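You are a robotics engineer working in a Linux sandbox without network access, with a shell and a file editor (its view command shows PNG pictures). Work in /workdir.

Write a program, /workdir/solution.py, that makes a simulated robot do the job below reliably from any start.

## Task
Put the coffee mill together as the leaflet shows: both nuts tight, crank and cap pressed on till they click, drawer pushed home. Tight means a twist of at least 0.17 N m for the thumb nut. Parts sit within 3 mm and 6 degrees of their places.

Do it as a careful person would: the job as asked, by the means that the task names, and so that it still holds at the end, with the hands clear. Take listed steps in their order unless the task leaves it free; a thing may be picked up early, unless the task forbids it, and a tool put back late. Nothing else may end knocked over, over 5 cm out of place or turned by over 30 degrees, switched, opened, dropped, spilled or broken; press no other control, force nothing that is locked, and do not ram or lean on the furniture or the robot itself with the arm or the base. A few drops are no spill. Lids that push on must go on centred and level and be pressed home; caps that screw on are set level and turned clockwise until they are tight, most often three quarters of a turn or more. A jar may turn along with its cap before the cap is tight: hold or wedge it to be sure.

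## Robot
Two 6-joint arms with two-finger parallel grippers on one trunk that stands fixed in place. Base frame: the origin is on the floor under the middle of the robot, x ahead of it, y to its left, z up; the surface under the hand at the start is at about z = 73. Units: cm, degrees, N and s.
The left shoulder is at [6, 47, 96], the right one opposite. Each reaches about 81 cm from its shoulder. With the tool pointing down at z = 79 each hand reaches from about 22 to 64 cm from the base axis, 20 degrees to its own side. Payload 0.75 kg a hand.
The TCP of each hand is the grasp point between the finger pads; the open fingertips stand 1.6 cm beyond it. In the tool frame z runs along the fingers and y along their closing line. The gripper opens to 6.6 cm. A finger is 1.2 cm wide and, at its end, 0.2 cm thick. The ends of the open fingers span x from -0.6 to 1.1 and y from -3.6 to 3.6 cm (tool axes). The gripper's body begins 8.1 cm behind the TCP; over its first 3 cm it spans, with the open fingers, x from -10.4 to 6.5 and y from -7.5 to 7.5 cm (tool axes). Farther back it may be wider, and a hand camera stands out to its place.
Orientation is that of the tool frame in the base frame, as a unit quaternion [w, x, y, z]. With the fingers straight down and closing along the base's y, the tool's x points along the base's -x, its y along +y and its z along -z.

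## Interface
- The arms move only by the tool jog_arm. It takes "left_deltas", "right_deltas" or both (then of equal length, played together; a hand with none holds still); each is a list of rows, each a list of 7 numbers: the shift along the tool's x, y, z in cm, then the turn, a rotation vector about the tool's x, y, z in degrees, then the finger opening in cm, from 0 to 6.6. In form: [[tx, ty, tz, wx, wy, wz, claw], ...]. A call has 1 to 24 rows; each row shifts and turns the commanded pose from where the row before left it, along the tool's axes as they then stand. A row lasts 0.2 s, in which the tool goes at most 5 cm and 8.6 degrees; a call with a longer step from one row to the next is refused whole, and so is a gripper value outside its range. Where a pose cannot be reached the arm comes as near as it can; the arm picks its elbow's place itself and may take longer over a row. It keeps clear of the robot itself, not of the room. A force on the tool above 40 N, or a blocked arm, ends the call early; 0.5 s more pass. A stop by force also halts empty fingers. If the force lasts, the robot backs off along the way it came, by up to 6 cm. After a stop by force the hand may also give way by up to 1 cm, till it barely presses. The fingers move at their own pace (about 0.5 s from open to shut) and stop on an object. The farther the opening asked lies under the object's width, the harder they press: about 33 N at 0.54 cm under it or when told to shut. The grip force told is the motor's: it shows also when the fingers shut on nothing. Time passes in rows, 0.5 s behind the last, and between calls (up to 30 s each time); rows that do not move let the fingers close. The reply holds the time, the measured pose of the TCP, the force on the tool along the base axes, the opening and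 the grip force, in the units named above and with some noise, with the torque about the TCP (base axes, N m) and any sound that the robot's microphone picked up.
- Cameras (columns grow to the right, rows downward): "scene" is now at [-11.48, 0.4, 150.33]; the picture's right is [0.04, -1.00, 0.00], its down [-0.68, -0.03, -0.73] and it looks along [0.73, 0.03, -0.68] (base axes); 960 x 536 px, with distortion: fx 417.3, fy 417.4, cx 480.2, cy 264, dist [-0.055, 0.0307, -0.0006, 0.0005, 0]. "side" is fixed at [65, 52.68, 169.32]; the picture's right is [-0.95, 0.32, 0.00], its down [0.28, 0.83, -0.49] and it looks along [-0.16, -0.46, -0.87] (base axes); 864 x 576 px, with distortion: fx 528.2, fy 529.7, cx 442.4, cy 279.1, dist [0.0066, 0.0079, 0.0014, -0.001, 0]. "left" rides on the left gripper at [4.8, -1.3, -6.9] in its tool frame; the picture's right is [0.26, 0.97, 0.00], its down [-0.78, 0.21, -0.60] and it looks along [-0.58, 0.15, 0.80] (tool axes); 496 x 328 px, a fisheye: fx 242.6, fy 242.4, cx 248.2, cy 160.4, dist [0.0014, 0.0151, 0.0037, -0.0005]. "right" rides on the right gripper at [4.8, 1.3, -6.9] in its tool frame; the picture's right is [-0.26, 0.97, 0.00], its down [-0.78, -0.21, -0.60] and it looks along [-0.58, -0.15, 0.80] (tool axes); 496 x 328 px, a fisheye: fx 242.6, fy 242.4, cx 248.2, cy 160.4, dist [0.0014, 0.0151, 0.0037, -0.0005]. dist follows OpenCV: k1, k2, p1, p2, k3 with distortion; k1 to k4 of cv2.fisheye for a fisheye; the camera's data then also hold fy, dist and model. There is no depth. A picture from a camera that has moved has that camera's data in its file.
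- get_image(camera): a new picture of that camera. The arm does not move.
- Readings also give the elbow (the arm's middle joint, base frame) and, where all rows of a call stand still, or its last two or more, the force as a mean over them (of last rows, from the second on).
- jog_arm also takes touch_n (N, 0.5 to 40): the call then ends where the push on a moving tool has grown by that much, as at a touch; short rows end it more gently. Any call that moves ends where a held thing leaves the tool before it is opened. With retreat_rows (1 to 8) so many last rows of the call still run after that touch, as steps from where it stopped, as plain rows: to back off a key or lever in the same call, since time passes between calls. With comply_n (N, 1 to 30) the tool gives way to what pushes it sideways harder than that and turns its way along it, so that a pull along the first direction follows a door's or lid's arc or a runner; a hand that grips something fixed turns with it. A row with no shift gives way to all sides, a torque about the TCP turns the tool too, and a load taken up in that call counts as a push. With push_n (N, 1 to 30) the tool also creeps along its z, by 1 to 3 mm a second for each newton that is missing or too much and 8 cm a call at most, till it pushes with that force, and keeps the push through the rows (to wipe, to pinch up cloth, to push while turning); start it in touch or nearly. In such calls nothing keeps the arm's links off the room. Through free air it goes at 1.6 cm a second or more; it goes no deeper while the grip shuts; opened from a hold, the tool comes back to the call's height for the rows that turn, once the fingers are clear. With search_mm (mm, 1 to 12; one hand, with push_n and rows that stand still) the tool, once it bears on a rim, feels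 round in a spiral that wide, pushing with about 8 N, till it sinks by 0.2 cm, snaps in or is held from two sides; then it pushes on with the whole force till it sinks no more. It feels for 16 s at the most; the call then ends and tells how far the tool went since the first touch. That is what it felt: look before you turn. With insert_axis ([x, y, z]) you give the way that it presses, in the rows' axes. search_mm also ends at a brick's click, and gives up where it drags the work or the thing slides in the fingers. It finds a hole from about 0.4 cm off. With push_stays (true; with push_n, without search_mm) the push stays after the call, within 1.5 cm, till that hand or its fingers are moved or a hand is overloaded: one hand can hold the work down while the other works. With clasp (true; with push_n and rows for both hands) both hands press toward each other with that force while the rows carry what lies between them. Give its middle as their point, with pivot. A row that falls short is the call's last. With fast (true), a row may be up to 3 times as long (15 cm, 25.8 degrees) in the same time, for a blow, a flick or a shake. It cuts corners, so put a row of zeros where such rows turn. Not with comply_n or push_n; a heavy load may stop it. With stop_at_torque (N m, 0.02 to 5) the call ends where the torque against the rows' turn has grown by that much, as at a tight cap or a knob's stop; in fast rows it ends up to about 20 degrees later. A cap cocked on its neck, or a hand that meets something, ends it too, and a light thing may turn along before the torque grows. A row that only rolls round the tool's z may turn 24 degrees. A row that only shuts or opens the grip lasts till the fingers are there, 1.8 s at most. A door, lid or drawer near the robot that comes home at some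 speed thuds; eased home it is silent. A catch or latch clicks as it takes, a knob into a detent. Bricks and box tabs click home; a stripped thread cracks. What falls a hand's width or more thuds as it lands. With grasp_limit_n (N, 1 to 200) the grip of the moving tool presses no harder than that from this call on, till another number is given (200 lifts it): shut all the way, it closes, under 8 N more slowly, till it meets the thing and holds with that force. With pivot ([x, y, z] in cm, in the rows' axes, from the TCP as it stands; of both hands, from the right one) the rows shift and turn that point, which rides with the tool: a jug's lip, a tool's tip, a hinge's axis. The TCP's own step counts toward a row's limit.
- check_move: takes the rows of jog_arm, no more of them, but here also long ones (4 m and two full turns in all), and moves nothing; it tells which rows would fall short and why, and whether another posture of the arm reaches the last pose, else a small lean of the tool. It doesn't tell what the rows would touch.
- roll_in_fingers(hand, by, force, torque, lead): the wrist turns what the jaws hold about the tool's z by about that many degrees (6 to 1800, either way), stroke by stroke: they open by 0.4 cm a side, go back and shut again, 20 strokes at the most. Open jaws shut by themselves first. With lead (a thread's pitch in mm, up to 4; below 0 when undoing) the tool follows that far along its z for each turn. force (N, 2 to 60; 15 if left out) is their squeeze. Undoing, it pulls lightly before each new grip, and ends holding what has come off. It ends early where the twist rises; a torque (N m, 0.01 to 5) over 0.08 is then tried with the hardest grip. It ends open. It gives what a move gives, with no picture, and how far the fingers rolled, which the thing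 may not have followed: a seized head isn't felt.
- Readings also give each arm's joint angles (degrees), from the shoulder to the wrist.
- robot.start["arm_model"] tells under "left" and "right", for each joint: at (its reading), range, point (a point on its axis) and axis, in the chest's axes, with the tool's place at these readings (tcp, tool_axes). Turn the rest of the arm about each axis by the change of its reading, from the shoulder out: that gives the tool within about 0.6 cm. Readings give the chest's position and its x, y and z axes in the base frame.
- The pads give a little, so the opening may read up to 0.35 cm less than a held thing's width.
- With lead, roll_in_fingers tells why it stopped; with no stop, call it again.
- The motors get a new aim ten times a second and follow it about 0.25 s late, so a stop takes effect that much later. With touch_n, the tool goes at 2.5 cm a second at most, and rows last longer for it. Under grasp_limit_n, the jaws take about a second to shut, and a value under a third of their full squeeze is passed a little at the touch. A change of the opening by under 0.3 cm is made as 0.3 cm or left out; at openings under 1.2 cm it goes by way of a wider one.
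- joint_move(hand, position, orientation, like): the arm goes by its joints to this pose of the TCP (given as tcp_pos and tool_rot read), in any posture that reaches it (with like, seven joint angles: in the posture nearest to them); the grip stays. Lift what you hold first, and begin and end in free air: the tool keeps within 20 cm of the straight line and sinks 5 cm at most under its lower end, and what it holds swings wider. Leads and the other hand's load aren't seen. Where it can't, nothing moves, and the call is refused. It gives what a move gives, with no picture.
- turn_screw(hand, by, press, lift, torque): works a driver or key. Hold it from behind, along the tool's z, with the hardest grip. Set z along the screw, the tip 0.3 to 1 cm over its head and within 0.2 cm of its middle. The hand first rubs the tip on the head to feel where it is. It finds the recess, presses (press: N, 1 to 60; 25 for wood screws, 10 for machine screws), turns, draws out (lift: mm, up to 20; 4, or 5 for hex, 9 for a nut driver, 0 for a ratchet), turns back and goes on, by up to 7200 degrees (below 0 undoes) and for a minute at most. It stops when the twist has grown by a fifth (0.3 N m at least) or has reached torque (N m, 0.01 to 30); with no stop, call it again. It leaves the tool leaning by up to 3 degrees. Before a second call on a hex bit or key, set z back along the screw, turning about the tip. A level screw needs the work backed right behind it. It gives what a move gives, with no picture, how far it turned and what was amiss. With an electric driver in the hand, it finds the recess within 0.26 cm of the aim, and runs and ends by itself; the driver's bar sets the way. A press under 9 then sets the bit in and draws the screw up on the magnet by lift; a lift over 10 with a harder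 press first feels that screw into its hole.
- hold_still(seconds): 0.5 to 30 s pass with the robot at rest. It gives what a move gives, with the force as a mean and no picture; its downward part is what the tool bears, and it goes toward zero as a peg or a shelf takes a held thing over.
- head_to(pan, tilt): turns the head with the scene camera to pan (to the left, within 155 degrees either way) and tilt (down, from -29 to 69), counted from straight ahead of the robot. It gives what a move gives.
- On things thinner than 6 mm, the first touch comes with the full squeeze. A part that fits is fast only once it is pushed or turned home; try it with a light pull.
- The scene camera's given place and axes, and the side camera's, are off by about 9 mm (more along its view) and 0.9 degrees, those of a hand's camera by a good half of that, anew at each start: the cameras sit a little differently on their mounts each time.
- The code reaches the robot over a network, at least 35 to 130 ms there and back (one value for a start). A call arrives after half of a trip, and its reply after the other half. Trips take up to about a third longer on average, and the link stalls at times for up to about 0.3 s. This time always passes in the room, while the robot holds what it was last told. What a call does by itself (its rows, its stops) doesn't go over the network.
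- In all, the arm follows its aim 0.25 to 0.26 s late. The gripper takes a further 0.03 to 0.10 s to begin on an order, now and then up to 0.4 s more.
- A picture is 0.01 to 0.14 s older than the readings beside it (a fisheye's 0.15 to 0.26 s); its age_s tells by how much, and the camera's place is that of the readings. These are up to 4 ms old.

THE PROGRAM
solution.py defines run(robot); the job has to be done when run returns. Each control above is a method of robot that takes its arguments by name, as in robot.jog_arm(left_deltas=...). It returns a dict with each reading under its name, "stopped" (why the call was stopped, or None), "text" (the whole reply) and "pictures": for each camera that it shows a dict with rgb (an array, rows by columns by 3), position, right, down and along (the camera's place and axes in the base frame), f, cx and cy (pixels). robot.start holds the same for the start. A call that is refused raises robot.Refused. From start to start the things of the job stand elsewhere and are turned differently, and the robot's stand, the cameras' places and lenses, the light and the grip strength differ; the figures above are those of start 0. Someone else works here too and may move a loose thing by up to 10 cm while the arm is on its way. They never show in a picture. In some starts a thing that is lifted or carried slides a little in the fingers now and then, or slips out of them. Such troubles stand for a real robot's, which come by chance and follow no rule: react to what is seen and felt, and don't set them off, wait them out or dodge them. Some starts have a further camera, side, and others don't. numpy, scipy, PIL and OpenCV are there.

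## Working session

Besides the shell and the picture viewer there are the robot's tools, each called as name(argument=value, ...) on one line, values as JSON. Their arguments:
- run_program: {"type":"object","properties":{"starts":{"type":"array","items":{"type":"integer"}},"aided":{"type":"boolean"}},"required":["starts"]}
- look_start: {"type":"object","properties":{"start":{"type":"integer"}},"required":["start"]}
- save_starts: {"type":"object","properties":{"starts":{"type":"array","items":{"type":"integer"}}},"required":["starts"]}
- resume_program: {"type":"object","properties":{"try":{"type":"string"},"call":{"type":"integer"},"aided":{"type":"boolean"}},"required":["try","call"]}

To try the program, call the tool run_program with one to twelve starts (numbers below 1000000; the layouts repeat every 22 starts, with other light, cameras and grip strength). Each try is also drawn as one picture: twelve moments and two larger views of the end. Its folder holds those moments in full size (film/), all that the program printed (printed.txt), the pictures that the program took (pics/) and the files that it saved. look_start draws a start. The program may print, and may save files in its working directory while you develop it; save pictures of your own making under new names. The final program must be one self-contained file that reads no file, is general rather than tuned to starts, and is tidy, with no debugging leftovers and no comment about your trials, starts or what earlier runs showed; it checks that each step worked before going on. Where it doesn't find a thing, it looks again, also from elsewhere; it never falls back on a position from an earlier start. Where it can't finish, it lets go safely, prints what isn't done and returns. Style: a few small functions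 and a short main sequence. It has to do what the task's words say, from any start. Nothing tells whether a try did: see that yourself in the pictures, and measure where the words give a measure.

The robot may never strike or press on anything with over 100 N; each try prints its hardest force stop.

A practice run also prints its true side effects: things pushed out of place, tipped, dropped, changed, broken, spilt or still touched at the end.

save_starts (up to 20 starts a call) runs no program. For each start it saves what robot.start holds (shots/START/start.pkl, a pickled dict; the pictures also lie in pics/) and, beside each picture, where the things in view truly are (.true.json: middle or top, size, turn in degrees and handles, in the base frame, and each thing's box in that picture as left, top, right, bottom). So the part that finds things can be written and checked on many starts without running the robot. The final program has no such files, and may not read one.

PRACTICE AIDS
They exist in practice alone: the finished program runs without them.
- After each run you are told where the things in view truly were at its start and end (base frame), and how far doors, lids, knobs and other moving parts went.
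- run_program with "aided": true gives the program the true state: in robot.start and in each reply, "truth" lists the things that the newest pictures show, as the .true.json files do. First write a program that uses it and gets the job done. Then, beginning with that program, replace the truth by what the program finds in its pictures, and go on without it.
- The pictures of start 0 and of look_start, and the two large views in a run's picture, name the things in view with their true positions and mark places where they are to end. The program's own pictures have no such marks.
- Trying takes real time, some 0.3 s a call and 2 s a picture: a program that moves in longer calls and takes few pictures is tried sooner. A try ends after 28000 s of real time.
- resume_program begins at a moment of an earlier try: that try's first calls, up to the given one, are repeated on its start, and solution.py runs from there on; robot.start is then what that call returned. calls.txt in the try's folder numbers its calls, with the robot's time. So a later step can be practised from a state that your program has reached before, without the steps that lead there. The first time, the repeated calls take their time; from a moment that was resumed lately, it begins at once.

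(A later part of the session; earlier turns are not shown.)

```bash
cd /workdir && wc -l src/*.py && cat mk.sh && cat src/a_geom.py src/b_parts.py
```

```text
   204 src/a_geom.py
    82 src/b_parts.py
   185 src/c_vision.py
   228 src/d_arm.py
   236 src/e_plan.py
    64 src/exp0.py
   121 src/f_calib.py
   255 src/f_find.py
   437 src/g_job.py
    36 src/kin0.py
    27 src/y_tools.py
   139 src/z_debug.py
  2014 total
#!/bin/bash
# usage: mk.sh LAST SKIP [checkpoint] [extra]
cd /workdir; (echo 'import os; os.environ["OMP_NUM_THREADS"]=os.environ["OPENBLAS_NUM_THREADS"]="1"'; cat src/[a-g]_*.py src/y_tools.py; echo "LAST, SKIP, RESUME = $1, [$2], '$3'"; cat src/z_debug.py; [ -n "$4" ] && cat $4) > solution.py; python3 -m py_compile solution.py && wc -l solution.py
import contextlib
import functools
import itertools

import cv2
import numpy as np
from scipy.optimize import least_squares
from scipy.sparse.csgraph import shortest_path
from scipy.spatial import ConvexHull
from scipy.spatial.distance import cdist
from scipy.spatial.transform import Rotation

# ---------------------------------------------------------------- poses (4 x 4 matrices; cm and degrees)

X, Y, Z = np.eye(3)
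inv, norm = np.linalg.inv, np.linalg.norm


def unit(v):
    return v / (norm(v, axis=-1, keepdims=True) + 1e-12)


def wrap(angle):
    return (angle + 180) % 360 - 180


def bearing(v):
    return np.degrees(np.arctan2(v[..., 1], v[..., 0]))


def angle_between(a, b):
    return np.degrees(np.arccos(np.clip((unit(a) * unit(b)).sum(-1), -1, 1)))


def shift(v):
    v = np.asarray(v, float)
    T = np.tile(np.eye(4), v.shape[:-1] + (1, 1))
    T[..., :3, 3] = v
    return T


def turn(vector):
    """The pose that turns by this rotation vector."""
    vector = np.asarray(vector, float)
    T = shift(np.zeros_like(vector))
    T[..., :3, :3] = Rotation.from_rotvec(vector.reshape(-1, 3), degrees=True).as_matrix().reshape(T.shape[:-2] + (3, 3))
    return T


def spin(axis, angle):
    return turn(np.multiply.outer(angle, axis))


def turn_of(T):
    vector = Rotation.from_matrix(T[..., :3, :3].reshape(-1, 3, 3)).as_rotvec(degrees=True)
    return vector.reshape(T.shape[:-2] + (3,))


def place(T):
    return T[..., :3, 3]


def axis_z(T):
    return T[..., :3, 2]


def carry(T, points):
    return points @ np.swapaxes(T[..., :3, :3], -1, -2) + (T[:3, 3] if T.ndim == 2 else T[..., None, :3, 3])


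def nudge(T, step):
    """T shifted by step[:3] and turned about its own origin by step[3:], both along the outer axes."""
    return shift(place(T) + step[..., :3]) @ turn(step[..., 3:]) @ shift(-place(T)) @ T


def difference(goal, T):
    """The step by which nudge takes T to goal."""
    return np.concatenate([place(goal) - place(T), turn_of(goal @ inv(T))], -1)


def aim(azimuth, tilt, roll=0.0):
    """The turn of a tool that points down, leans by tilt toward azimuth and is rolled about itself."""
    return spin(Z, azimuth) @ spin(Y, 180 - np.asarray(tilt, float)) @ spin(Z, roll)


# ---------------------------------------------------------------- solids


class Lathe:
    """A solid of revolution about its z; the (r, z) outline runs counter-clockwise."""

    def __init__(self, paint, outline, at=np.eye(4)):
        self.paint, self.at, self.back = paint, at, inv(at)
        self.a = np.array(outline, float)
        self.d = np.roll(self.a, -1, 0) - self.a
        self.d[self.d[:, 1] == 0, 1] = 2e-3
        self.n = unit(self.d[:, ::-1] * [1, -1])
        self.wall = self.a[:, 0] + self.d[:, 0] / 2 > 0
        around = spin(Z, np.arange(0, 360, 15.0))[:, :3, 0]
        self.corners = np.concatenate([r * around + z * Z for r, z in self.a])

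    def edges(self, eye, step):
        """Points, tangents and validity of the creases and contours that face the eye."""
        parts = []
        for i, (r, z) in enumerate(self.a):
            if r > 0:
                phi = np.linspace(0, 2 * np.pi, max(8, int(2 * np.pi * r / step)), endpoint=False)
                out = np.stack([np.cos(phi), np.sin(phi), 0 * phi], 1)
                p = r * out + z * Z
                front = [((n[0] * out + n[1] * Z) * (eye - p)).sum(1) > 0 for n in self.n[[i - 1, i]]]
                sharp = self.n[i - 1] @ self.n[i] < 0.75
                parts.append((p, np.cross(Z, out), (front[0] ^ front[1]) | (front[0] & sharp)))
            if self.wall[i] and self.n[i, 0] > 0.2:
                cosine = (self.n[i] @ (r, z - eye[2])) / (self.n[i, 0] * np.hypot(*eye[:2]) + 1e-9)
                count = max(1, int(norm(self.d[i]) / step + 0.5))
                rz = self.a[i] + self.d[i] * ((np.arange(count) + 0.5) / count)[:, None]
                for sign in (-1, 1):
                    phi = np.arctan2(eye[1], eye[0]) + sign * np.arccos(np.clip(cosine, -1, 1))
                    plane = np.array([[np.cos(phi), np.sin(phi), 0], Z])
                    parts.append((rz @ plane, np.tile(unit(self.d[i]) @ plane, (count, 1)), np.full(count, abs(cosine) < 1)))
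        return [np.concatenate(column) for column in zip(*parts)]

    def hit(self, eye, rays):
        """The multiple of each ray at which it first meets the solid."""
        (r, z), (dr, dz) = self.a[self.wall].T, self.d[self.wall].T
        u, v = r * dz + dr * (eye[2] - z), dr * rays[:, 2:]
        a = dz ** 2 * (rays[:, :2] ** 2).sum(1, keepdims=True) - v * v
        b = dz ** 2 * (rays[:, :2] @ eye[:2])[:, None] - u * v
        with np.errstate(invalid="ignore", divide="ignore"):
            root = np.sqrt(b * b - a * (dz ** 2 * (eye[:2] @ eye[:2]) - u * u))
            t = np.stack([(root - b) / a, (-root - b) / a])
            along = (eye[2] + t * rays[:, 2:] - z) / dz
            return np.where((t > 0) & (along >= 0) & (along <= 1), t, np.inf).min((0, 2))

    def distance(self, points):
        """Signed distance from the solid."""
        r = np.hypot(points[:, 0], points[:, 1])[:, None] - self.a[self.wall, 0]
        z = points[:, 2:] - self.a[self.wall, 1]
        dr, dz = self.d[self.wall].T
        along = np.clip((r * dr + z * dz) / (dr * dr + dz * dz), 0, 1)
        inside = (((z < 0) != (z < dz)) & (r < dr * z / dz)).sum(1) % 2
        return np.sqrt(((r - along * dr) ** 2 + (z - along * dz) ** 2).min(1)) * (1 - 2 * inside)


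class Hull:
    """The convex solid round some corners."""

    def __init__(self, paint, corners, at=np.eye(4)):
        self.paint, self.at, self.back, self.corners = paint, at, inv(at), np.array(corners, float)
        hull = ConvexHull(self.corners)
        self.planes = np.unique(hull.equations.round(6), axis=0)
        self.lines = []
        for i, (face, others) in enumerate(zip(hull.simplices, hull.neighbors)):
            for k, j in enumerate(others):
                normals = hull.equations[[i, j], :3]
                if i < j and normals[0] @ normals[1] < 0.9999:
                    self.lines.append((*self.corners[np.delete(face, k)], normals))

    def edges(self, eye, step):
        parts = []
        for a, b, normals in self.lines:
            count = max(1, int(norm(b - a) / step))
            front = normals @ (eye - a) > 0
            shown = front[0] != front[1] or (front[0] and normals[0] @ normals[1] < 0.75)
            parts.append((a + np.outer((np.arange(count) + 0.5) / count, b - a), np.tile(unit(b - a), (count, 1)), np.full(count, shown)))
        return [np.concatenate(column) for column in zip(*parts)]

    def hit(self, eye, rays):
        slope = rays @ self.planes[:, :3].T + 1e-12
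        t = -(self.planes[:, :3] @ eye + self.planes[:, 3]) / slope
        enter, leave = np.where(slope < 0, t, -np.inf).max(1), np.where(slope > 0, t, np.inf).min(1)
        return np.where((enter < leave) & (enter > 0), enter, np.inf)

    def distance(self, points):
        return (points @ self.planes[:, :3].T + self.planes[:, 3]).max(1)


def block(paint, xs, ys, zs, at=np.eye(4)):
    return Hull(paint, list(itertools.product(xs, ys, zs)), at)


class Shape:
    """Solids that move as one; all arguments and results are in the shape's own frame."""

    def __init__(self, *solids):
        self.solids = solids
        self.corners = np.concatenate([carry(s.at, s.corners) for s in solids])
        self.middle = (self.corners.min(0) + self.corners.max(0)) / 2
        self.radius = norm(self.corners - self.middle, axis=1).max()

    def edges(self, eye, step):
        parts = [(s, *s.edges(carry(s.back, eye), step)) for s in self.solids]
        return [np.concatenate(column) for column in zip(*[(carry(s.at, p), t @ s.at[:3, :3].T, ok) for s, p, t, ok in parts])]

    def hits(self, eye, rays):
        """For each solid, the multiple of each ray at which it is met."""
        found = np.full((len(self.solids), len(rays)), np.inf)
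        near = norm(np.cross(unit(rays), self.middle - eye), axis=1) < self.radius
        if near.any():
            found[:, near] = [s.hit(carry(s.back, eye), rays[near] @ s.at[:3, :3]) for s in self.solids]
        return found

    def distance(self, points):
        return np.min([s.distance(carry(s.back, points)) for s in self.solids], 0)


# ---------------------------------------------------------------- the mill and its parts

TABLE, BOARD_TOP, BOX_TOP, STUD_TOP, SPINDLE_TOP = -1.5, 0.0, 7.6, 9.33, 17.6   # heights in the mill's frame
BOARD_X, BOARD_Y = (-14, 12), (-35, 35)
STUDS = [(-4.44, 4.44), (4.44, -4.44)]
THREAD = 0.6                                                                    # how far a nut screws down
FINGERTIP = 1.6

BOARD = Shape(block("board", BOARD_X, BOARD_Y, (TABLE, BOARD_TOP)))
BOX = Shape(block("walnut", (-6.4, 6.4), (-6.4, 6.4), (0, 0.95)),
            *[block("walnut", (-5.6, 5.6), (2.92 * side, 5.6 * side), (0.95, 4.6)) for side in (1, -1)],
            block("walnut", (-5.6, 5.6), (-5.6, 5.6), (4.6, 6.88)),
            block("brass", (-5.62, -5.1), (-3.05, 3.05), (5.14, 6.51)),
            block("walnut", (-5.98, 5.98), (-5.98, 5.98), (6.88, BOX_TOP)),
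            Lathe("iron", [(1.35, 0), (2.09, 0), (2.09, 0.72), (1.5, 0.72), (1.35, 0.57)], shift(BOX_TOP * Z)),
            *[Lathe("steel", [(0, 0), (0.29, 0), (0.29, 1.65), (0.21, 1.73), (0, 1.73)], shift([*at, BOX_TOP])) for at in STUDS])


class Kind:
    """A sort of part; its frame has the origin under the middle of the end that goes in first.

    seats: where it goes, in the mill's frame. gates: distances from there, along `way`, at which it must be lined up.
    turns: turns that leave it as it was. rests: turns in which it lies on a flat top.
    pinches: (point, bearing of the closing line, width, fit for seating) of the ways to hold it.
    """

    def __init__(self, name, shape, seats, gates, turns, rests, pinches, depths=(0.45, 0.9), way=Z):
        self.name, self.shape, self.seats, self.gates, self.way = name, shape, seats, gates, way
        self.turns, self.rests, self.skin = turns, rests, shape.edges(99 * Z + X, 0.4 * shape.radius)[0]
        grasps = [(shift(point) @ spin(Z, line - 90) @ spin(Y, lean) @ shift(Z * (depth - FINGERTIP)), width, seating, depth)
                  for point, line, width, seating in pinches for depth in depths for lean in LEANS]
        self.grasps, self.widths, self.seating, self.depths = map(np.array, zip(*grasps))


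LEANS = np.arange(0, 360, 6)
ROUND, HALF, NONE = spin(Z, np.arange(0, 360, 12)), spin(Z, np.array([0, 180])), spin(Z, np.array([0]))
UP, SIDE, DOWN = spin(X, np.array([0, 90, 180]))

SPINDLE = Kind("burr spindle", Shape(
    Lathe("iron", [(0, 0), (1.29, 0), (1.29, 0.79), (0.68, 2.62), (0, 2.62)]),
    Lathe("steel", [(0, 2.62), (0.49, 2.62), (0.49, 7.78), (0.34, 7.78), (0.34, 9.96), (0, 9.96)])),
    [shift(BOX_TOP * Z)], [0.72], ROUND, [UP, spin(X, 95.9)], [(5.2 * Z, 90, 1.0, True)], (1.2,))
RING = Kind("burr ring", Shape(
    Lathe("iron", [(1.46, 0), (2.1, 0), (2.1, 1.57), (1.71, 1.57), (1.4, 1.28)])),
    [shift(8.32 * Z)], [9.28, 1.8], ROUND, [UP, SIDE, DOWN], [(z * Z, 90, 4.1, True) for z in (0.8, 1.1)])
HOPPER = Kind("bean hopper", Shape(
    Lathe("red", [(2.24, 0), (2.61, 0), (2.66, 2), (2.79, 3.2), (2.91, 5.39), (2.64, 5.39), (2.5, 3.2), (2.2, 2)]),
    *[block("red", (2.45 * side, 7.3 * side), (-0.97, 0.97), (0, 0.31)) for side in (1, -1)],
    *[Lathe("red", [(0.33, 0), (0.35, 0), (0.35, 0.315), (0.33, 0.315)], shift(6.28 * side * X)) for side in (1, -1)]),
    [shift(BOX_TOP * Z) @ spin(Z, -45)], [10, 2.27], HALF, [UP, spin(X, 86.5), spin(X, -86.5), DOWN],
    [(4.3 * Z, line, 5.68, True) for line in range(0, 180, 15)], (0.9,))
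NUT = Kind("thumb nut", Shape(
    Lathe("brass", [(0.32, 0), (0.63, 0), (0.63, 0.43), (1.235, 0.43), (1.235, 1.55), (0.32, 1.55)])),
    [shift([*at, 8.62]) for at in STUDS], [0.71], ROUND, [UP, SIDE, DOWN], [(z * Z, 90, 2.4, True) for z in (0.7, 1.0, 1.2)])
LID = Kind("hopper lid", Shape(
    Lathe("brass", [(0.53, 0), (2.4, 0), (2.4, 0.56), (2.9, 0.56), (2.91, 1.51), (1.0, 1.72), (0.53, 1.72)])),
    [shift(12.4 * Z)], [5.2, 3.0], ROUND, [UP, SIDE, DOWN], [(z * Z, 90, 5.6, True) for z in (0.95, 1.2)])
COLLAR = Kind("setting collar", Shape(
    Lathe("iron", [(0.65, 0), (1.585, 0), (1.585, 1.18), (0.65, 1.18), (0.5, 1.03), (0.5, 0.15)])),
    [shift(14.12 * Z)], [3.48, 1.28], np.concatenate([ROUND, ROUND @ shift(1.18 * Z) @ DOWN]), [UP, SIDE],
    [(z * Z, 90, 3.1, True) for z in (0.6, 0.85)])
CRANK = Kind("mill crank", Shape(
    Lathe("steel", [(0.4, 0), (1.0, 0), (1.0, 1.22), (0.4, 1.22)]),
    block("steel", (0.75, 8.1), (-0.59, 0.59), (0.01, 0.4)),
    Lathe("wood", [(0, 0.4), (0.68, 0.4), (1.19, 1.35), (1.19, 2.42), (1.0, 3.24), (0, 3.24)], shift(7.35 * X))),
    [shift(15.38 * Z) @ spin(Z, -90)], [2.22], NONE, [UP, spin(X, 85), spin(X, -85), DOWN @ spin(Y, 14)],
    [(0.95 * Z, line, 2.04, True) for line in range(60, 121, 15)] + [((7.35, 0, 1.95), line, 2.42, False) for line in range(0, 180, 30)])
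CAP = Kind("spindle cap", Shape(
    Lathe("brass", [(0.36, 0), (0.88, 0), (0.89, 1.05), (0.81, 1.52), (0.42, 1.8), (0, 1.8), (0, 1), (0.36, 1)])),
    [shift(16.6 * Z)], [1.0], ROUND, [UP, SIDE, DOWN], [(z * Z, 90, 1.8, True) for z in (0.7, 0.95)])
DRAWER = Kind("grounds drawer", Shape(
    block("walnut", (-3.3, 3.3), (-9.09, -8.57), (0, 3.9)),
    *[block("wood", (2.46 * side, 2.8 * side), (-8.57, 0), (0, 3.41)) for side in (1, -1)],
    *[block("wood", (-2.46, 2.46), ys, (0, 3.41)) for ys in ((-8.57, -8.23), (-0.34, 0))],
    block("wood", (-2.46, 2.46), (-8.23, -0.34), (0, 0.34)),
    Lathe("brass", [(0, 0), (0.36, 0), (0.36, 0.98), (0.77, 0.98), (0.77, 2.06), (0.62, 2.21), (0, 2.21)], shift([0, -9.09, 2.06]) @ spin(X, 90))),
    [shift([2.97, 0, 0.95]) @ spin(Z, -90)], [8.57], NONE, [UP],
    [((0, -10.67, 2.06), 0, 1.54, True), ((0, -4.57, 2.6), 0, 5.6, False)], (0.9,), -X)

STEPS = [(SPINDLE, 0), (RING, 0), (HOPPER, 0), (NUT, 0), (NUT, 1), (LID, 0), (COLLAR, 0), (CRANK, 0), (CAP, 0), (DRAWER, 0)]
```

```bash
cd /workdir && cat src/g_job.py
```

```text
# ---------------------------------------------------------------- handling one part


def is_holding(arm, width):
    return -0.55 < arm.gap - width < 0.35


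def pick(bench, arm, part, grasp, hand):
    """Takes the part with this grasp and lifts it."""
    held, width = inv(part.world()) @ hand, part.kind.widths[grasp]
    arm.grip(opening(width))
    backs = np.outer([-3.5, -2, 0], axis_z(hand)) + np.outer([1.5, 2.5, 3], Z)
    q = arm.joints_for(shift(backs + 1.5 * Z) @ hand)
    choice = np.argmax(np.minimum(bench.room(arm, q), 0.8) - (strain(q) > 1.5))
    back = backs[choice]
    bench.travel(arm, q[choice])
    part.tried.append(hand)
    views = list(part.views)
    for away, reach in ((back, 20), (1.1 * Z, 10)):
        arm.move_straight(shift(away) @ arm.corrected(part.world() @ held))
        views.append(bench.snap(arm))
        poses = [part.pose, recentre(views[-1], part, reach)]
        if best_fit([(views[-1], part.loosen((0.3, 2)))], part, poses, (6, 4, 3, 2)) < 0.3:
            raise Trouble(f"the {part.kind.name} is not where it was")
        arm.hand.pose, part.pose = part.anchor @ inv(part.pose) @ arm.hand.pose, part.anchor
        fit([(view, part.loosen((1, 2))) for view in views], (3, 2, 2))
    hand = arm.corrected(part.world() @ held)
    if not arm.ease(hand, tolerance=0.15, give=0.5):
        arm.relax()
    if norm(place(hand) - arm.position()) < 0.5:
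        arm.grip(0)
    if not is_holding(arm, width):
        arm.grip(opening(width))
        arm.withdraw(4 * Z)
        raise Trouble(f"the fingers missed the {part.kind.name}")
    part.pose, part.parent, arm.load, arm.width = inv(arm.hand.pose) @ part.world(), arm.hand, part, width
    pinch = carry(part.pose @ held, np.zeros(3))
    part.pose = shift(-pinch[1] * Y) @ part.pose
    lift(bench, arm)
    part.held_support = 0.55
    study_load(bench, arm)


def to_go(bench, part):
    """How far the part is from its goal: along its way there, and aside from that."""
    offset = place(inv(bench.mill.world()) @ part.world()) - place(part.goal)
    return offset @ part.kind.way, norm(np.cross(offset, part.kind.way))


def lift(bench, arm):
    """Takes the load up, or off the mill by the way that it goes on."""
    kind, (left, aside) = arm.load.kind, to_go(bench, arm.load)
    if aside < 1.2 and left < kind.gates[0] + 1:
        arm.withdraw((kind.gates[0] + 2 - left) * bench.mill.world()[:3, :3] @ kind.way)
    arm.withdraw(4 * Z)


def study_load(bench, arm):
    """Checks that the load is still in the fingers and sees how it sits there, even if it has slid."""
    part = arm.load
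    if not is_holding(arm, arm.width):
        raise Trouble(f"the {part.kind.name} slipped out of the fingers")
    view, was = bench.snap(arm), part.pose
    support = fit([(view, part.loosen((0.2, 0.1, 0.2, 1.5, 3, 1.5)))], (6, 4, 3, 2))
    seen, pivot = part.pose, shift(Z)
    if support < 0.8 * part.held_support:
        slid = [shift([x, 0, z]) @ pivot @ spin(Y, a) @ inv(pivot) @ was
                for x, z, a in itertools.product((-0.7, 0, 0.7), (-0.4, 0.3, 1), (-12, 0, 12))]
        if best_fit([(view, part.loosen((1, 0.1, 1, 2, 15, 2)))], part, slid, (12, 8, 6, 4)) < support + 0.05:
            part.pose = seen
    part.held_support = max(support, part.support)
    return view


def let_go(arm, play):
    """Opens the fingers by so much; the load stays where it is."""
    part = arm.load
    part.pose, part.parent, arm.load = part.world(), None, None
    arm.relax()
    arm.grip(arm.width + play)


def hand_for(bench, arm, poses, shifts, extra=0.0):
    """The best hand pose that puts the load at one of the poses, or at one that is as good; each may cost extra."""
    part = arm.load
    hands = (np.reshape(poses, (-1, 1, 4, 4)) @ part.kind.turns @ inv(part.pose)).reshape(-1, 4, 4)
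    costs = bench.hand_costs(arm, hands, opening(arm.width), shifts, bench.things(but=part) + bench.furniture, -0.3)
    if costs.min() == np.inf:
        raise Trouble(f"the {part.kind.name} sits badly in the fingers")
    return hands[(costs.reshape(-1, len(part.kind.turns)).T + extra).T.argmin()]


def set_down(bench, arm, poses):
    """Lays the load on the table in one of the poses; where the hand needs that, a little tipped."""
    kind, tips = arm.load.kind, np.array([0, 7, -7, 14, -14, 24, -24])
    options = [resting(kind, spin(axis, tip) @ pose, np.r_[carry(pose, kind.shape.middle)[:2], place(bench.board.pose)[2] + TABLE])
               for pose in poses for axis in (X, Y) for tip in tips]
    hand = hand_for(bench, arm, options, [0.4 * Z, 4 * Z], np.tile(0.25 * np.abs(tips), 2 * len(poses)))
    bench.travel(arm, arm.joints_for(shift(4 * Z) @ hand))
    arm.move_straight(shift(Z) @ hand)
    arm.ease(shift(-0.5 * Z) @ hand, tolerance=0.1, pace=0.25, give=0.3)
    let_go(arm, 1.4)
    arm.withdraw(4 * Z)


def fetch(bench, part):
    """Gets the part, just located, into a hand that can seat it, by way of the table if need be."""
    for _ in range(4):
        goal = bench.mill.world() @ part.goal
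        arm, grasp, hand, pose = bench.plan(part, goal)
        bench.park(bench.other(arm))
        pick(bench, arm, part, grasp, hand)
        if pose is goal:
            return arm
        set_down(bench, arm, [pose])
        locate(bench, part)
    raise Trouble(f"the {part.kind.name} would not come to lie right")


# ---------------------------------------------------------------- putting a part in its place


PLAY = {SPINDLE: (0.04, 0.04, 0.02, 1, 1, 1), NUT: (0.02, 0.02, 0.15, 0.1, 0.1, 0.1),    # of parts that are built in
        CRANK: (0.12, 2), CAP: (0.12, 1)}


def watch(bench, arm, point, goal):
    """Posts the other hand, clear of the load's way to goal, so that its camera sees point past this hand's fingers."""
    other, ahead = bench.other(arm), np.cross(arm.hand.pose[:3, 1], Z)
    ahead, toward = bearing(ahead * np.sign(ahead @ axis_z(arm.hand.pose))), bearing(point - other.shoulder)
    sight = (toward, 45) if arm.load.kind is DRAWER else (min((ahead + 110, ahead - 110), key=lambda a: abs(wrap(a - toward))), 15)
    arm.claim = arm.joints_for(shift(np.outer([0.3, 0.6, 1], place(goal) - place(arm.load.world()))) @ arm.hand.anchor)
    other.grip(WIDE_OPEN)
    q = bench.viewpoint(other, point, *sight, 14)
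    arm.claim = []
    if q is None:
        bench.park(other)
    else:
        bench.travel(other, q)


def track(bench, views, *bodies):
    """Fits the box, which may have slid, the parts on it, which have some play, and these bodies to the views."""
    bench.mill.loosen((0.2, 0.2, 0.01, 0.01, 0.01, 1))
    for part in bench.seated():
        part.loosen(PLAY.get(part.kind, (0.06, 0.06, 0.02, 0.3, 0.3, 1))).anchor = part.seat
    fit(itertools.product(views, [bench.mill, *bench.seated(), *bodies]), (6, 4, 4, 3, 2, 2))
    for body in (bench.mill, *bench.seated()):
        body.loosen(None)


def measure(bench, arm, seat, gate=0.0):
    """Sees from both hands how the load stands to its seat.

    Returns the seat by the arm's readings, lined up with the spindle as it leans at the gate, and the distance left.
    """
    part = arm.load
    views = [study_load(bench, arm), bench.snap(bench.other(arm))]
    track(bench, views, part.loosen((0.3, 4) if part.kind is DRAWER else (0.15, 0.05, 0.15, 1, 2, 1)))
    left = (place(inv(bench.mill.world()) @ part.world()) - place(seat)) @ part.kind.way
    if gate and place(seat)[2] + gate > 12:
        seat = shift(carry(bench.seated()[0].pose, (place(seat)[2] + gate - BOX_TOP) * Z) * [1, 1, 0]) @ seat
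    return arm.corrected(bench.mill.world() @ seat), left


def pass_gate(bench, arm, seat, gate):
    """Lines the load up over a narrow place and takes it through, feeling for the way where it catches."""
    part, goal = arm.load, bench.mill.world() @ seat
    hover, near, through = [shift((gate + above) * Z) for above in (1.2, 0.35, -0.5)]
    watch(bench, arm, place(goal) + gate * Z, shift(max(gate - 3.2, 0) * Z) @ goal)
    for attempt in range(5):
        if attempt or norm(place(hover @ goal) - place(part.world())) > 1.5:
            arm.move_straight(hover @ goal @ inv(part.pose))
        arm.ease(near @ measure(bench, arm, seat, gate)[0], part.pose, Z, 0.07)
        free = arm.ease(through @ measure(bench, arm, seat, gate)[0], part.pose, Z, 0.06, 0.2)
        goal, left = measure(bench, arm, seat, gate)
        if left > gate - 0.3 and not free:
            arm.push(-Z, 6, 3, search_mm=4)
            arm.relax()
            goal, left = measure(bench, arm, seat, gate)
        if left < gate - 0.25:
            return
    raise Trouble(f"the {part.kind.name} would not go on")


def slot_in(bench, arm, seat, gate):
    """Takes the drawer into its opening corner first: slewed, it goes on till it touches, aside to the jamb, and in."""
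    part, goal, side = arm.load, bench.mill.world() @ seat, np.sign(arm.shoulder[1])
    way, across = np.array([DRAWER.way, side * Y]) @ bench.mill.world()[:3, :3].T
    hover, near, touch = [shift((gate + out) * way + 0.45 * across + up * Z) for out, up in ((1.5, 0.7), (0.65, 0.25), (-0.2, -0.1))]
    slew = spin(Z, 6 * side)
    watch(bench, arm, place(goal) + gate * way, shift((gate - 4) * way) @ goal)
    for _ in range(4):
        arm.move_straight(hover @ goal @ slew @ inv(part.pose))
        arm.ease(near @ measure(bench, arm, seat)[0] @ slew, part.pose, way, 0.08)
        arm.ease(touch @ measure(bench, arm, seat)[0] @ slew, part.pose, way, 0.1, 0.2, 0.3)
        arm.ease(shift(-across - 0.1 * way) @ arm.hand.anchor @ part.pose, part.pose, across, 0.3, 0.2, 0.3)
        arm.ease(shift(-way) @ arm.hand.anchor @ part.pose, part.pose, way, 0.2, 0.25, 0.5)
        goal, left = measure(bench, arm, seat)
        if left < gate - 0.4:
            return
    raise Trouble("the drawer would not go in")


def insert(bench, arm):
    """Takes the load through its gates and on to its seat; the drawer goes half way in."""
    part, kind = arm.load, arm.load.kind
    enter, rise, end = (slot_in, 1, 4.2) if kind is DRAWER else (pass_gate, 0, 0)
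    way = bench.mill.world()[:3, :3] @ kind.way
    hand = hand_for(bench, arm, bench.mill.world() @ part.goal, seating_shifts(kind))
    seat = inv(bench.mill.world()) @ hand @ part.pose
    bench.travel(arm, arm.joints_for(shift((kind.gates[0] + 3) * way + rise * Z) @ hand))
    for gate in kind.gates:
        enter(bench, arm, seat, gate)
    goal, left = measure(bench, arm, seat)
    for _ in range(8):
        arm.ease(shift(max(left - 3, end - 0.3) * way) @ goal, part.pose, way, 0.15, give=0.6)
        goal, left = measure(bench, arm, seat)
        if left < end + 0.6:
            return
    raise Trouble(f"the {kind.name} stuck on its way to its place")


def sits(bench, part, views):
    """Whether the views show the part in its place, or ready to be screwed or pressed home."""
    track(bench, views, part.loosen((0.2, 2)))
    miss = difference(inv(bench.mill.world()) @ part.pose @ part.kind.turns, part.goal)
    miss = miss[norm(miss[:, 3:], axis=1).argmin()]
    return part.support > 0.25 and norm(miss[:3]) < (0.5 if part.kind in FINISH else 0.3) and norm(miss[3:5]) < 7


def build_in(bench, part):
    """Fetches the part, puts it in its place and makes sure that it sits."""
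    kind = part.kind
    locate(bench, part)
    if norm(to_go(bench, part)) > 0.5 or not sits(bench, part, part.views):
        arm = fetch(bench, part)
        arm.clicked = bench.other(arm).clicked = False
        insert(bench, arm)
        let_go(arm, 1.4)
        arm.withdraw(4 * bench.mill.world()[:3, :3] @ kind.way)
        if kind is DRAWER:
            return
        if not sits(bench, part, [bench.snap(hand) for hand in bench.arms]):
            raise Trouble(f"the {kind.name} does not sit in its place")
    part.pose, part.parent, part.seat = part.goal, bench.mill, part.goal


# ---------------------------------------------------------------- pushing, pressing and screwing parts home


def drawer_gap(bench, drawer):
    """Looks at the drawer from both sides and tells how far it stands out."""
    front = carry(bench.mill.world(), np.array([-8.5, 0, 3]))
    views = []
    for arm in bench.arms:
        arm.grip(WIDE_OPEN)
        views += bench.look(arm, front, -60 * np.sign(arm.shoulder[1]), 40, 19)
    track(bench, views)
    poses = bench.mill.world() @ shift(np.outer(np.arange(0, 6, 0.4), DRAWER.way)) @ drawer.goal
    if best_fit([(view, drawer.loosen((2, 0.1, 0.1, 0.3, 0.5, 0.5))) for view in views], drawer, poses, (6, 4, 3)) < 0.25:
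        raise Trouble("the drawer was not made out")
    return to_go(bench, drawer)[0]


def push_home(bench, drawer):
    """Pushes the drawer against its stop by its front, with the fingers to either side of the knob."""
    for _ in range(3):
        left = drawer_gap(bench, drawer)
        if left < 0.2:
            return
        way, hands = bench.mill.world()[:3, :3] @ DRAWER.way, bench.mill.world() @ drawer.goal @ DRAWER.grasps[DRAWER.seating]
        shifts, bodies = np.outer([-0.8, left + 3], way), bench.things(but=drawer) + bench.furniture
        costs = np.array([bench.hand_costs(arm, hands, 2.6, shifts, bodies) for arm in bench.arms])
        side, grasp = np.unravel_index(costs.argmin(), costs.shape)
        arm, hand = bench.arms[side], hands[grasp]
        bench.park(bench.other(arm))
        arm.grip(2.6)
        bench.travel(arm, arm.joints_for(shift((left + 3) * way + 2 * Z) @ hand))
        arm.move_straight(shift((left + 2) * way) @ hand)
        arm.ease(shift(-1.8 * way) @ hand, way=way, tolerance=0.2, give=0.6)
        arm.relax()
        arm.withdraw(4 * way + Z)
    raise Trouble("the drawer did not go home")


def bearing_poses(bench, arm, spots, azimuths, gap):
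    """Hand poses in which the fingertips' lower corner bears on these spots; that corner; and their costs."""
    tilts = bench.random.uniform(15, 60, len(spots))
    corners = spin(Z, bench.random.choice([0, 180], len(spots))) @ shift([0.5, 0, FINGERTIP])
    hands = shift(spots) @ aim(azimuths, tilts) @ inv(corners)
    return hands, corners, bench.hand_costs(arm, hands, gap, [0.4 * Z, 4 * Z], bench.things() + bench.furniture) + 0.02 * tilts


def press_home(bench, part):
    """Presses the cap, or the crank to either side of the spindle, with the fingertips until it clicks."""
    gap, top = (1.2, 1.22 * Z) if part.kind is CRANK else (0, 1.8 * Z)
    if any(arm.clicked for arm in bench.arms):
        return
    spots = np.tile(carry(part.world(), top), (300, 1))
    options = [(arm, *bearing_poses(bench, arm, spots, bench.random.uniform(-40, 40, 300), gap)) for arm in bench.arms]
    arm, hands, corners, costs = min(options, key=lambda option: option[3].min())
    hand, corner = hands[costs.argmin()], corners[costs.argmin()]
    bench.park(bench.other(arm))
    arm.grip(3)
    bench.travel(arm, arm.joints_for(shift(4 * Z) @ hand))
    arm.move_straight(shift(2 * Z) @ hand)
    track(bench, [bench.snap(arm)])
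    goal = shift(place(arm.corrected(part.world() @ shift(top))) - spots[0]) @ hand @ corner
    arm.ease(shift(0.8 * Z) @ goal, corner, tolerance=0.08)
    arm.grip(gap)
    arm.ease(shift(-0.6 * Z) @ goal, corner, tolerance=0.08, pace=0.2, give=0.4)
    arm.press(corner, Z, 34)
    arm.withdraw(4 * Z)
    if not arm.clicked:
        raise Trouble(f"the {part.kind.name} did not click")


def swing(bench, arm, nut, seat):
    """The best clockwise run of grasps round the nut, in the frame of its seat, and its merit."""
    angles = np.arange(360, 0, -SWING_STEP)
    grasps = shift(1.15 * Z) @ spin(Y, 180 + np.r_[-60:-23:2, 24:61:2]) @ shift((0.5 - FINGERTIP) * Z)
    grasps = spin(Z, angles) @ grasps[:, None]
    bodies = bench.things(but=nut) + bench.furniture
    costs = bench.hand_costs(arm, bench.mill.world() @ seat @ grasps.reshape(-1, 4, 4), NUT_OPENING, [0 * Z, 0.8 * Z], bodies)
    costs = np.tile(costs.reshape(len(grasps), -1), 2)
    merits = np.array([[count / (1 + (np.max(costs[:, first:first + count + 1], axis=1) / 2) ** 3)
                        for first in range(len(angles))] for count in range(17)])
    count, first, lean = np.unravel_index(merits.argmax(), merits.shape)
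    return np.roll(grasps[lean], -first, 0)[:count + 1], merits.max()


def hold_down(bench, arm):
    """Presses the box onto the board with the shut fingers."""
    spots = carry(bench.mill.world(), np.c_[bench.random.uniform(-4.9, 4.9, (4000, 2)), np.full(4000, BOX_TOP)])
    spots = spots[distances(spots + 0.5 * Z, bench.seated()) > 1.3]
    azimuths = bearing(spots - arm.shoulder) + bench.random.uniform(-50, 50, len(spots))
    hands, _, costs = bearing_poses(bench, arm, spots, azimuths, 0)
    for i in np.flatnonzero(costs < np.inf):
        centres, radii = arm.balls(arm.joints_for(hands[i]), 0)
        costs[i] += 3 * np.exp(0.5 - (bench.apart(arm, centres) - radii).min() / 2)
    if costs.min() > 9:
        raise Trouble("there is no room to hold the box")
    hand = hands[costs.argmin()]
    arm.grip(0)
    bench.travel(arm, arm.joints_for(shift(4 * Z) @ hand))
    arm.move_straight(shift(Z) @ hand)
    arm.ease(shift(-0.8 * Z) @ hand, give=0.5)
    arm.push(-Z, 20, push_stays=True)


def screw_down(bench, nut):
    """Turns the nut stroke by stroke, while the other hand holds the box, until the twist shows that it is tight."""
    seat = shift(-THREAD * Z) @ nut.goal
    arm, (grasps, _) = max(((arm, swing(bench, arm, nut, seat)) for arm in bench.arms), key=lambda option: option[1][1])
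    holder, hands = bench.other(arm), bench.mill.world() @ seat @ grasps
    arm.grip(NUT_OPENING)
    bench.park(arm)
    bench.park(holder)
    arm.claim = arm.joints_for(hands[::2])
    hold_down(bench, holder)
    arm.claim = []
    bench.travel(arm, arm.joints_for(shift(4 * Z) @ hands[0]))
    arm.move_straight(shift(1.5 * Z) @ hands[0])
    twists, tight = [], False
    while not tight and len(twists) * SWING_STEP * (len(grasps) - 1) < 10 * 360:
        if len(twists) % 5 == 0:
            track(bench, [bench.snap(arm)])
            height = np.clip((place(nut.pose) - place(seat))[2], 0, THREAD)
            nut.seat = shift(height * Z) @ seat
            hands = arm.corrected(bench.mill.world() @ nut.seat) @ grasps
        if norm(place(hands[0]) - arm.position()) > 0.25:
            arm.ease(hands[0], tolerance=0.15)
        arm.follow(arm.joints_for(hands[1:]), 20, claw=0)
        twists.append(arm.reply[arm.side + "_torque"][2])
        arm.follow(arm.joints_for(hands[-2::-1]), 20, claw=NUT_OPENING)
        tight = height < 0.4 and np.sum(np.array(twists[-5:]) - np.percentile(twists, 30) > TIGHT) >= 3
    for hand in (arm, holder):
        hand.withdraw(4 * Z)
    if not tight:
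        raise Trouble("the thumb nut did not come tight")


NUT_OPENING, SWING_STEP, TIGHT = 3.4, 8, 0.2
FINISH = {NUT: screw_down, CRANK: press_home, CAP: press_home, DRAWER: push_home}


# ---------------------------------------------------------------- the job


def recover(bench):
    """Takes both hands clear; what one of them still holds is set down on the table."""
    for arm in bench.arms:
        arm.claim = []
        arm.relax()
        if arm.load and is_holding(arm, arm.width):
            lift(bench, arm)
            continue
        if arm.load:
            let_go(arm, 1.4)
        if bench.room(arm, arm.q[None])[0] < 1.5:
            arm.grip(arm.gap + 0.8 * (arm.claw == 0))
            arm.withdraw(2 * Z - 2.5 * axis_z(arm.hand.anchor))
    for arm in sorted(bench.arms, key=lambda arm: arm.load is not None):
        if arm.load:
            set_down(bench, arm, bench.stopovers(arm.load, [rest for rest in arm.load.kind.rests if rest[2, 2] > -0.5]))
        bench.park(arm)


def persist(bench, step, *arguments):
    """Does a step; where it goes wrong, clears up and begins it anew."""
    for tries_left in range(4, -1, -1):
        try:
            return step(bench, *arguments)
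        except (Trouble, bench.robot.Refused) as trouble:
            print(f"Setback: {trouble}.")
            recover(bench)
            if not tries_left:
                raise


def run(robot):
    bench, done = Bench(robot), 0
    try:
        persist(bench, get_ready)
        persist(bench, survey)
        for part in bench.parts:
            persist(bench, build_in, part)
            if part.kind in FINISH:
                persist(bench, FINISH[part.kind], part)
            done += 1
        recover(bench)
        print("The mill is put together.")
    except (Trouble, robot.Refused) as trouble:
        print(f"Stopped: {trouble}. Not built in: {', '.join(part.kind.name for part in bench.parts[done:])}.")
```

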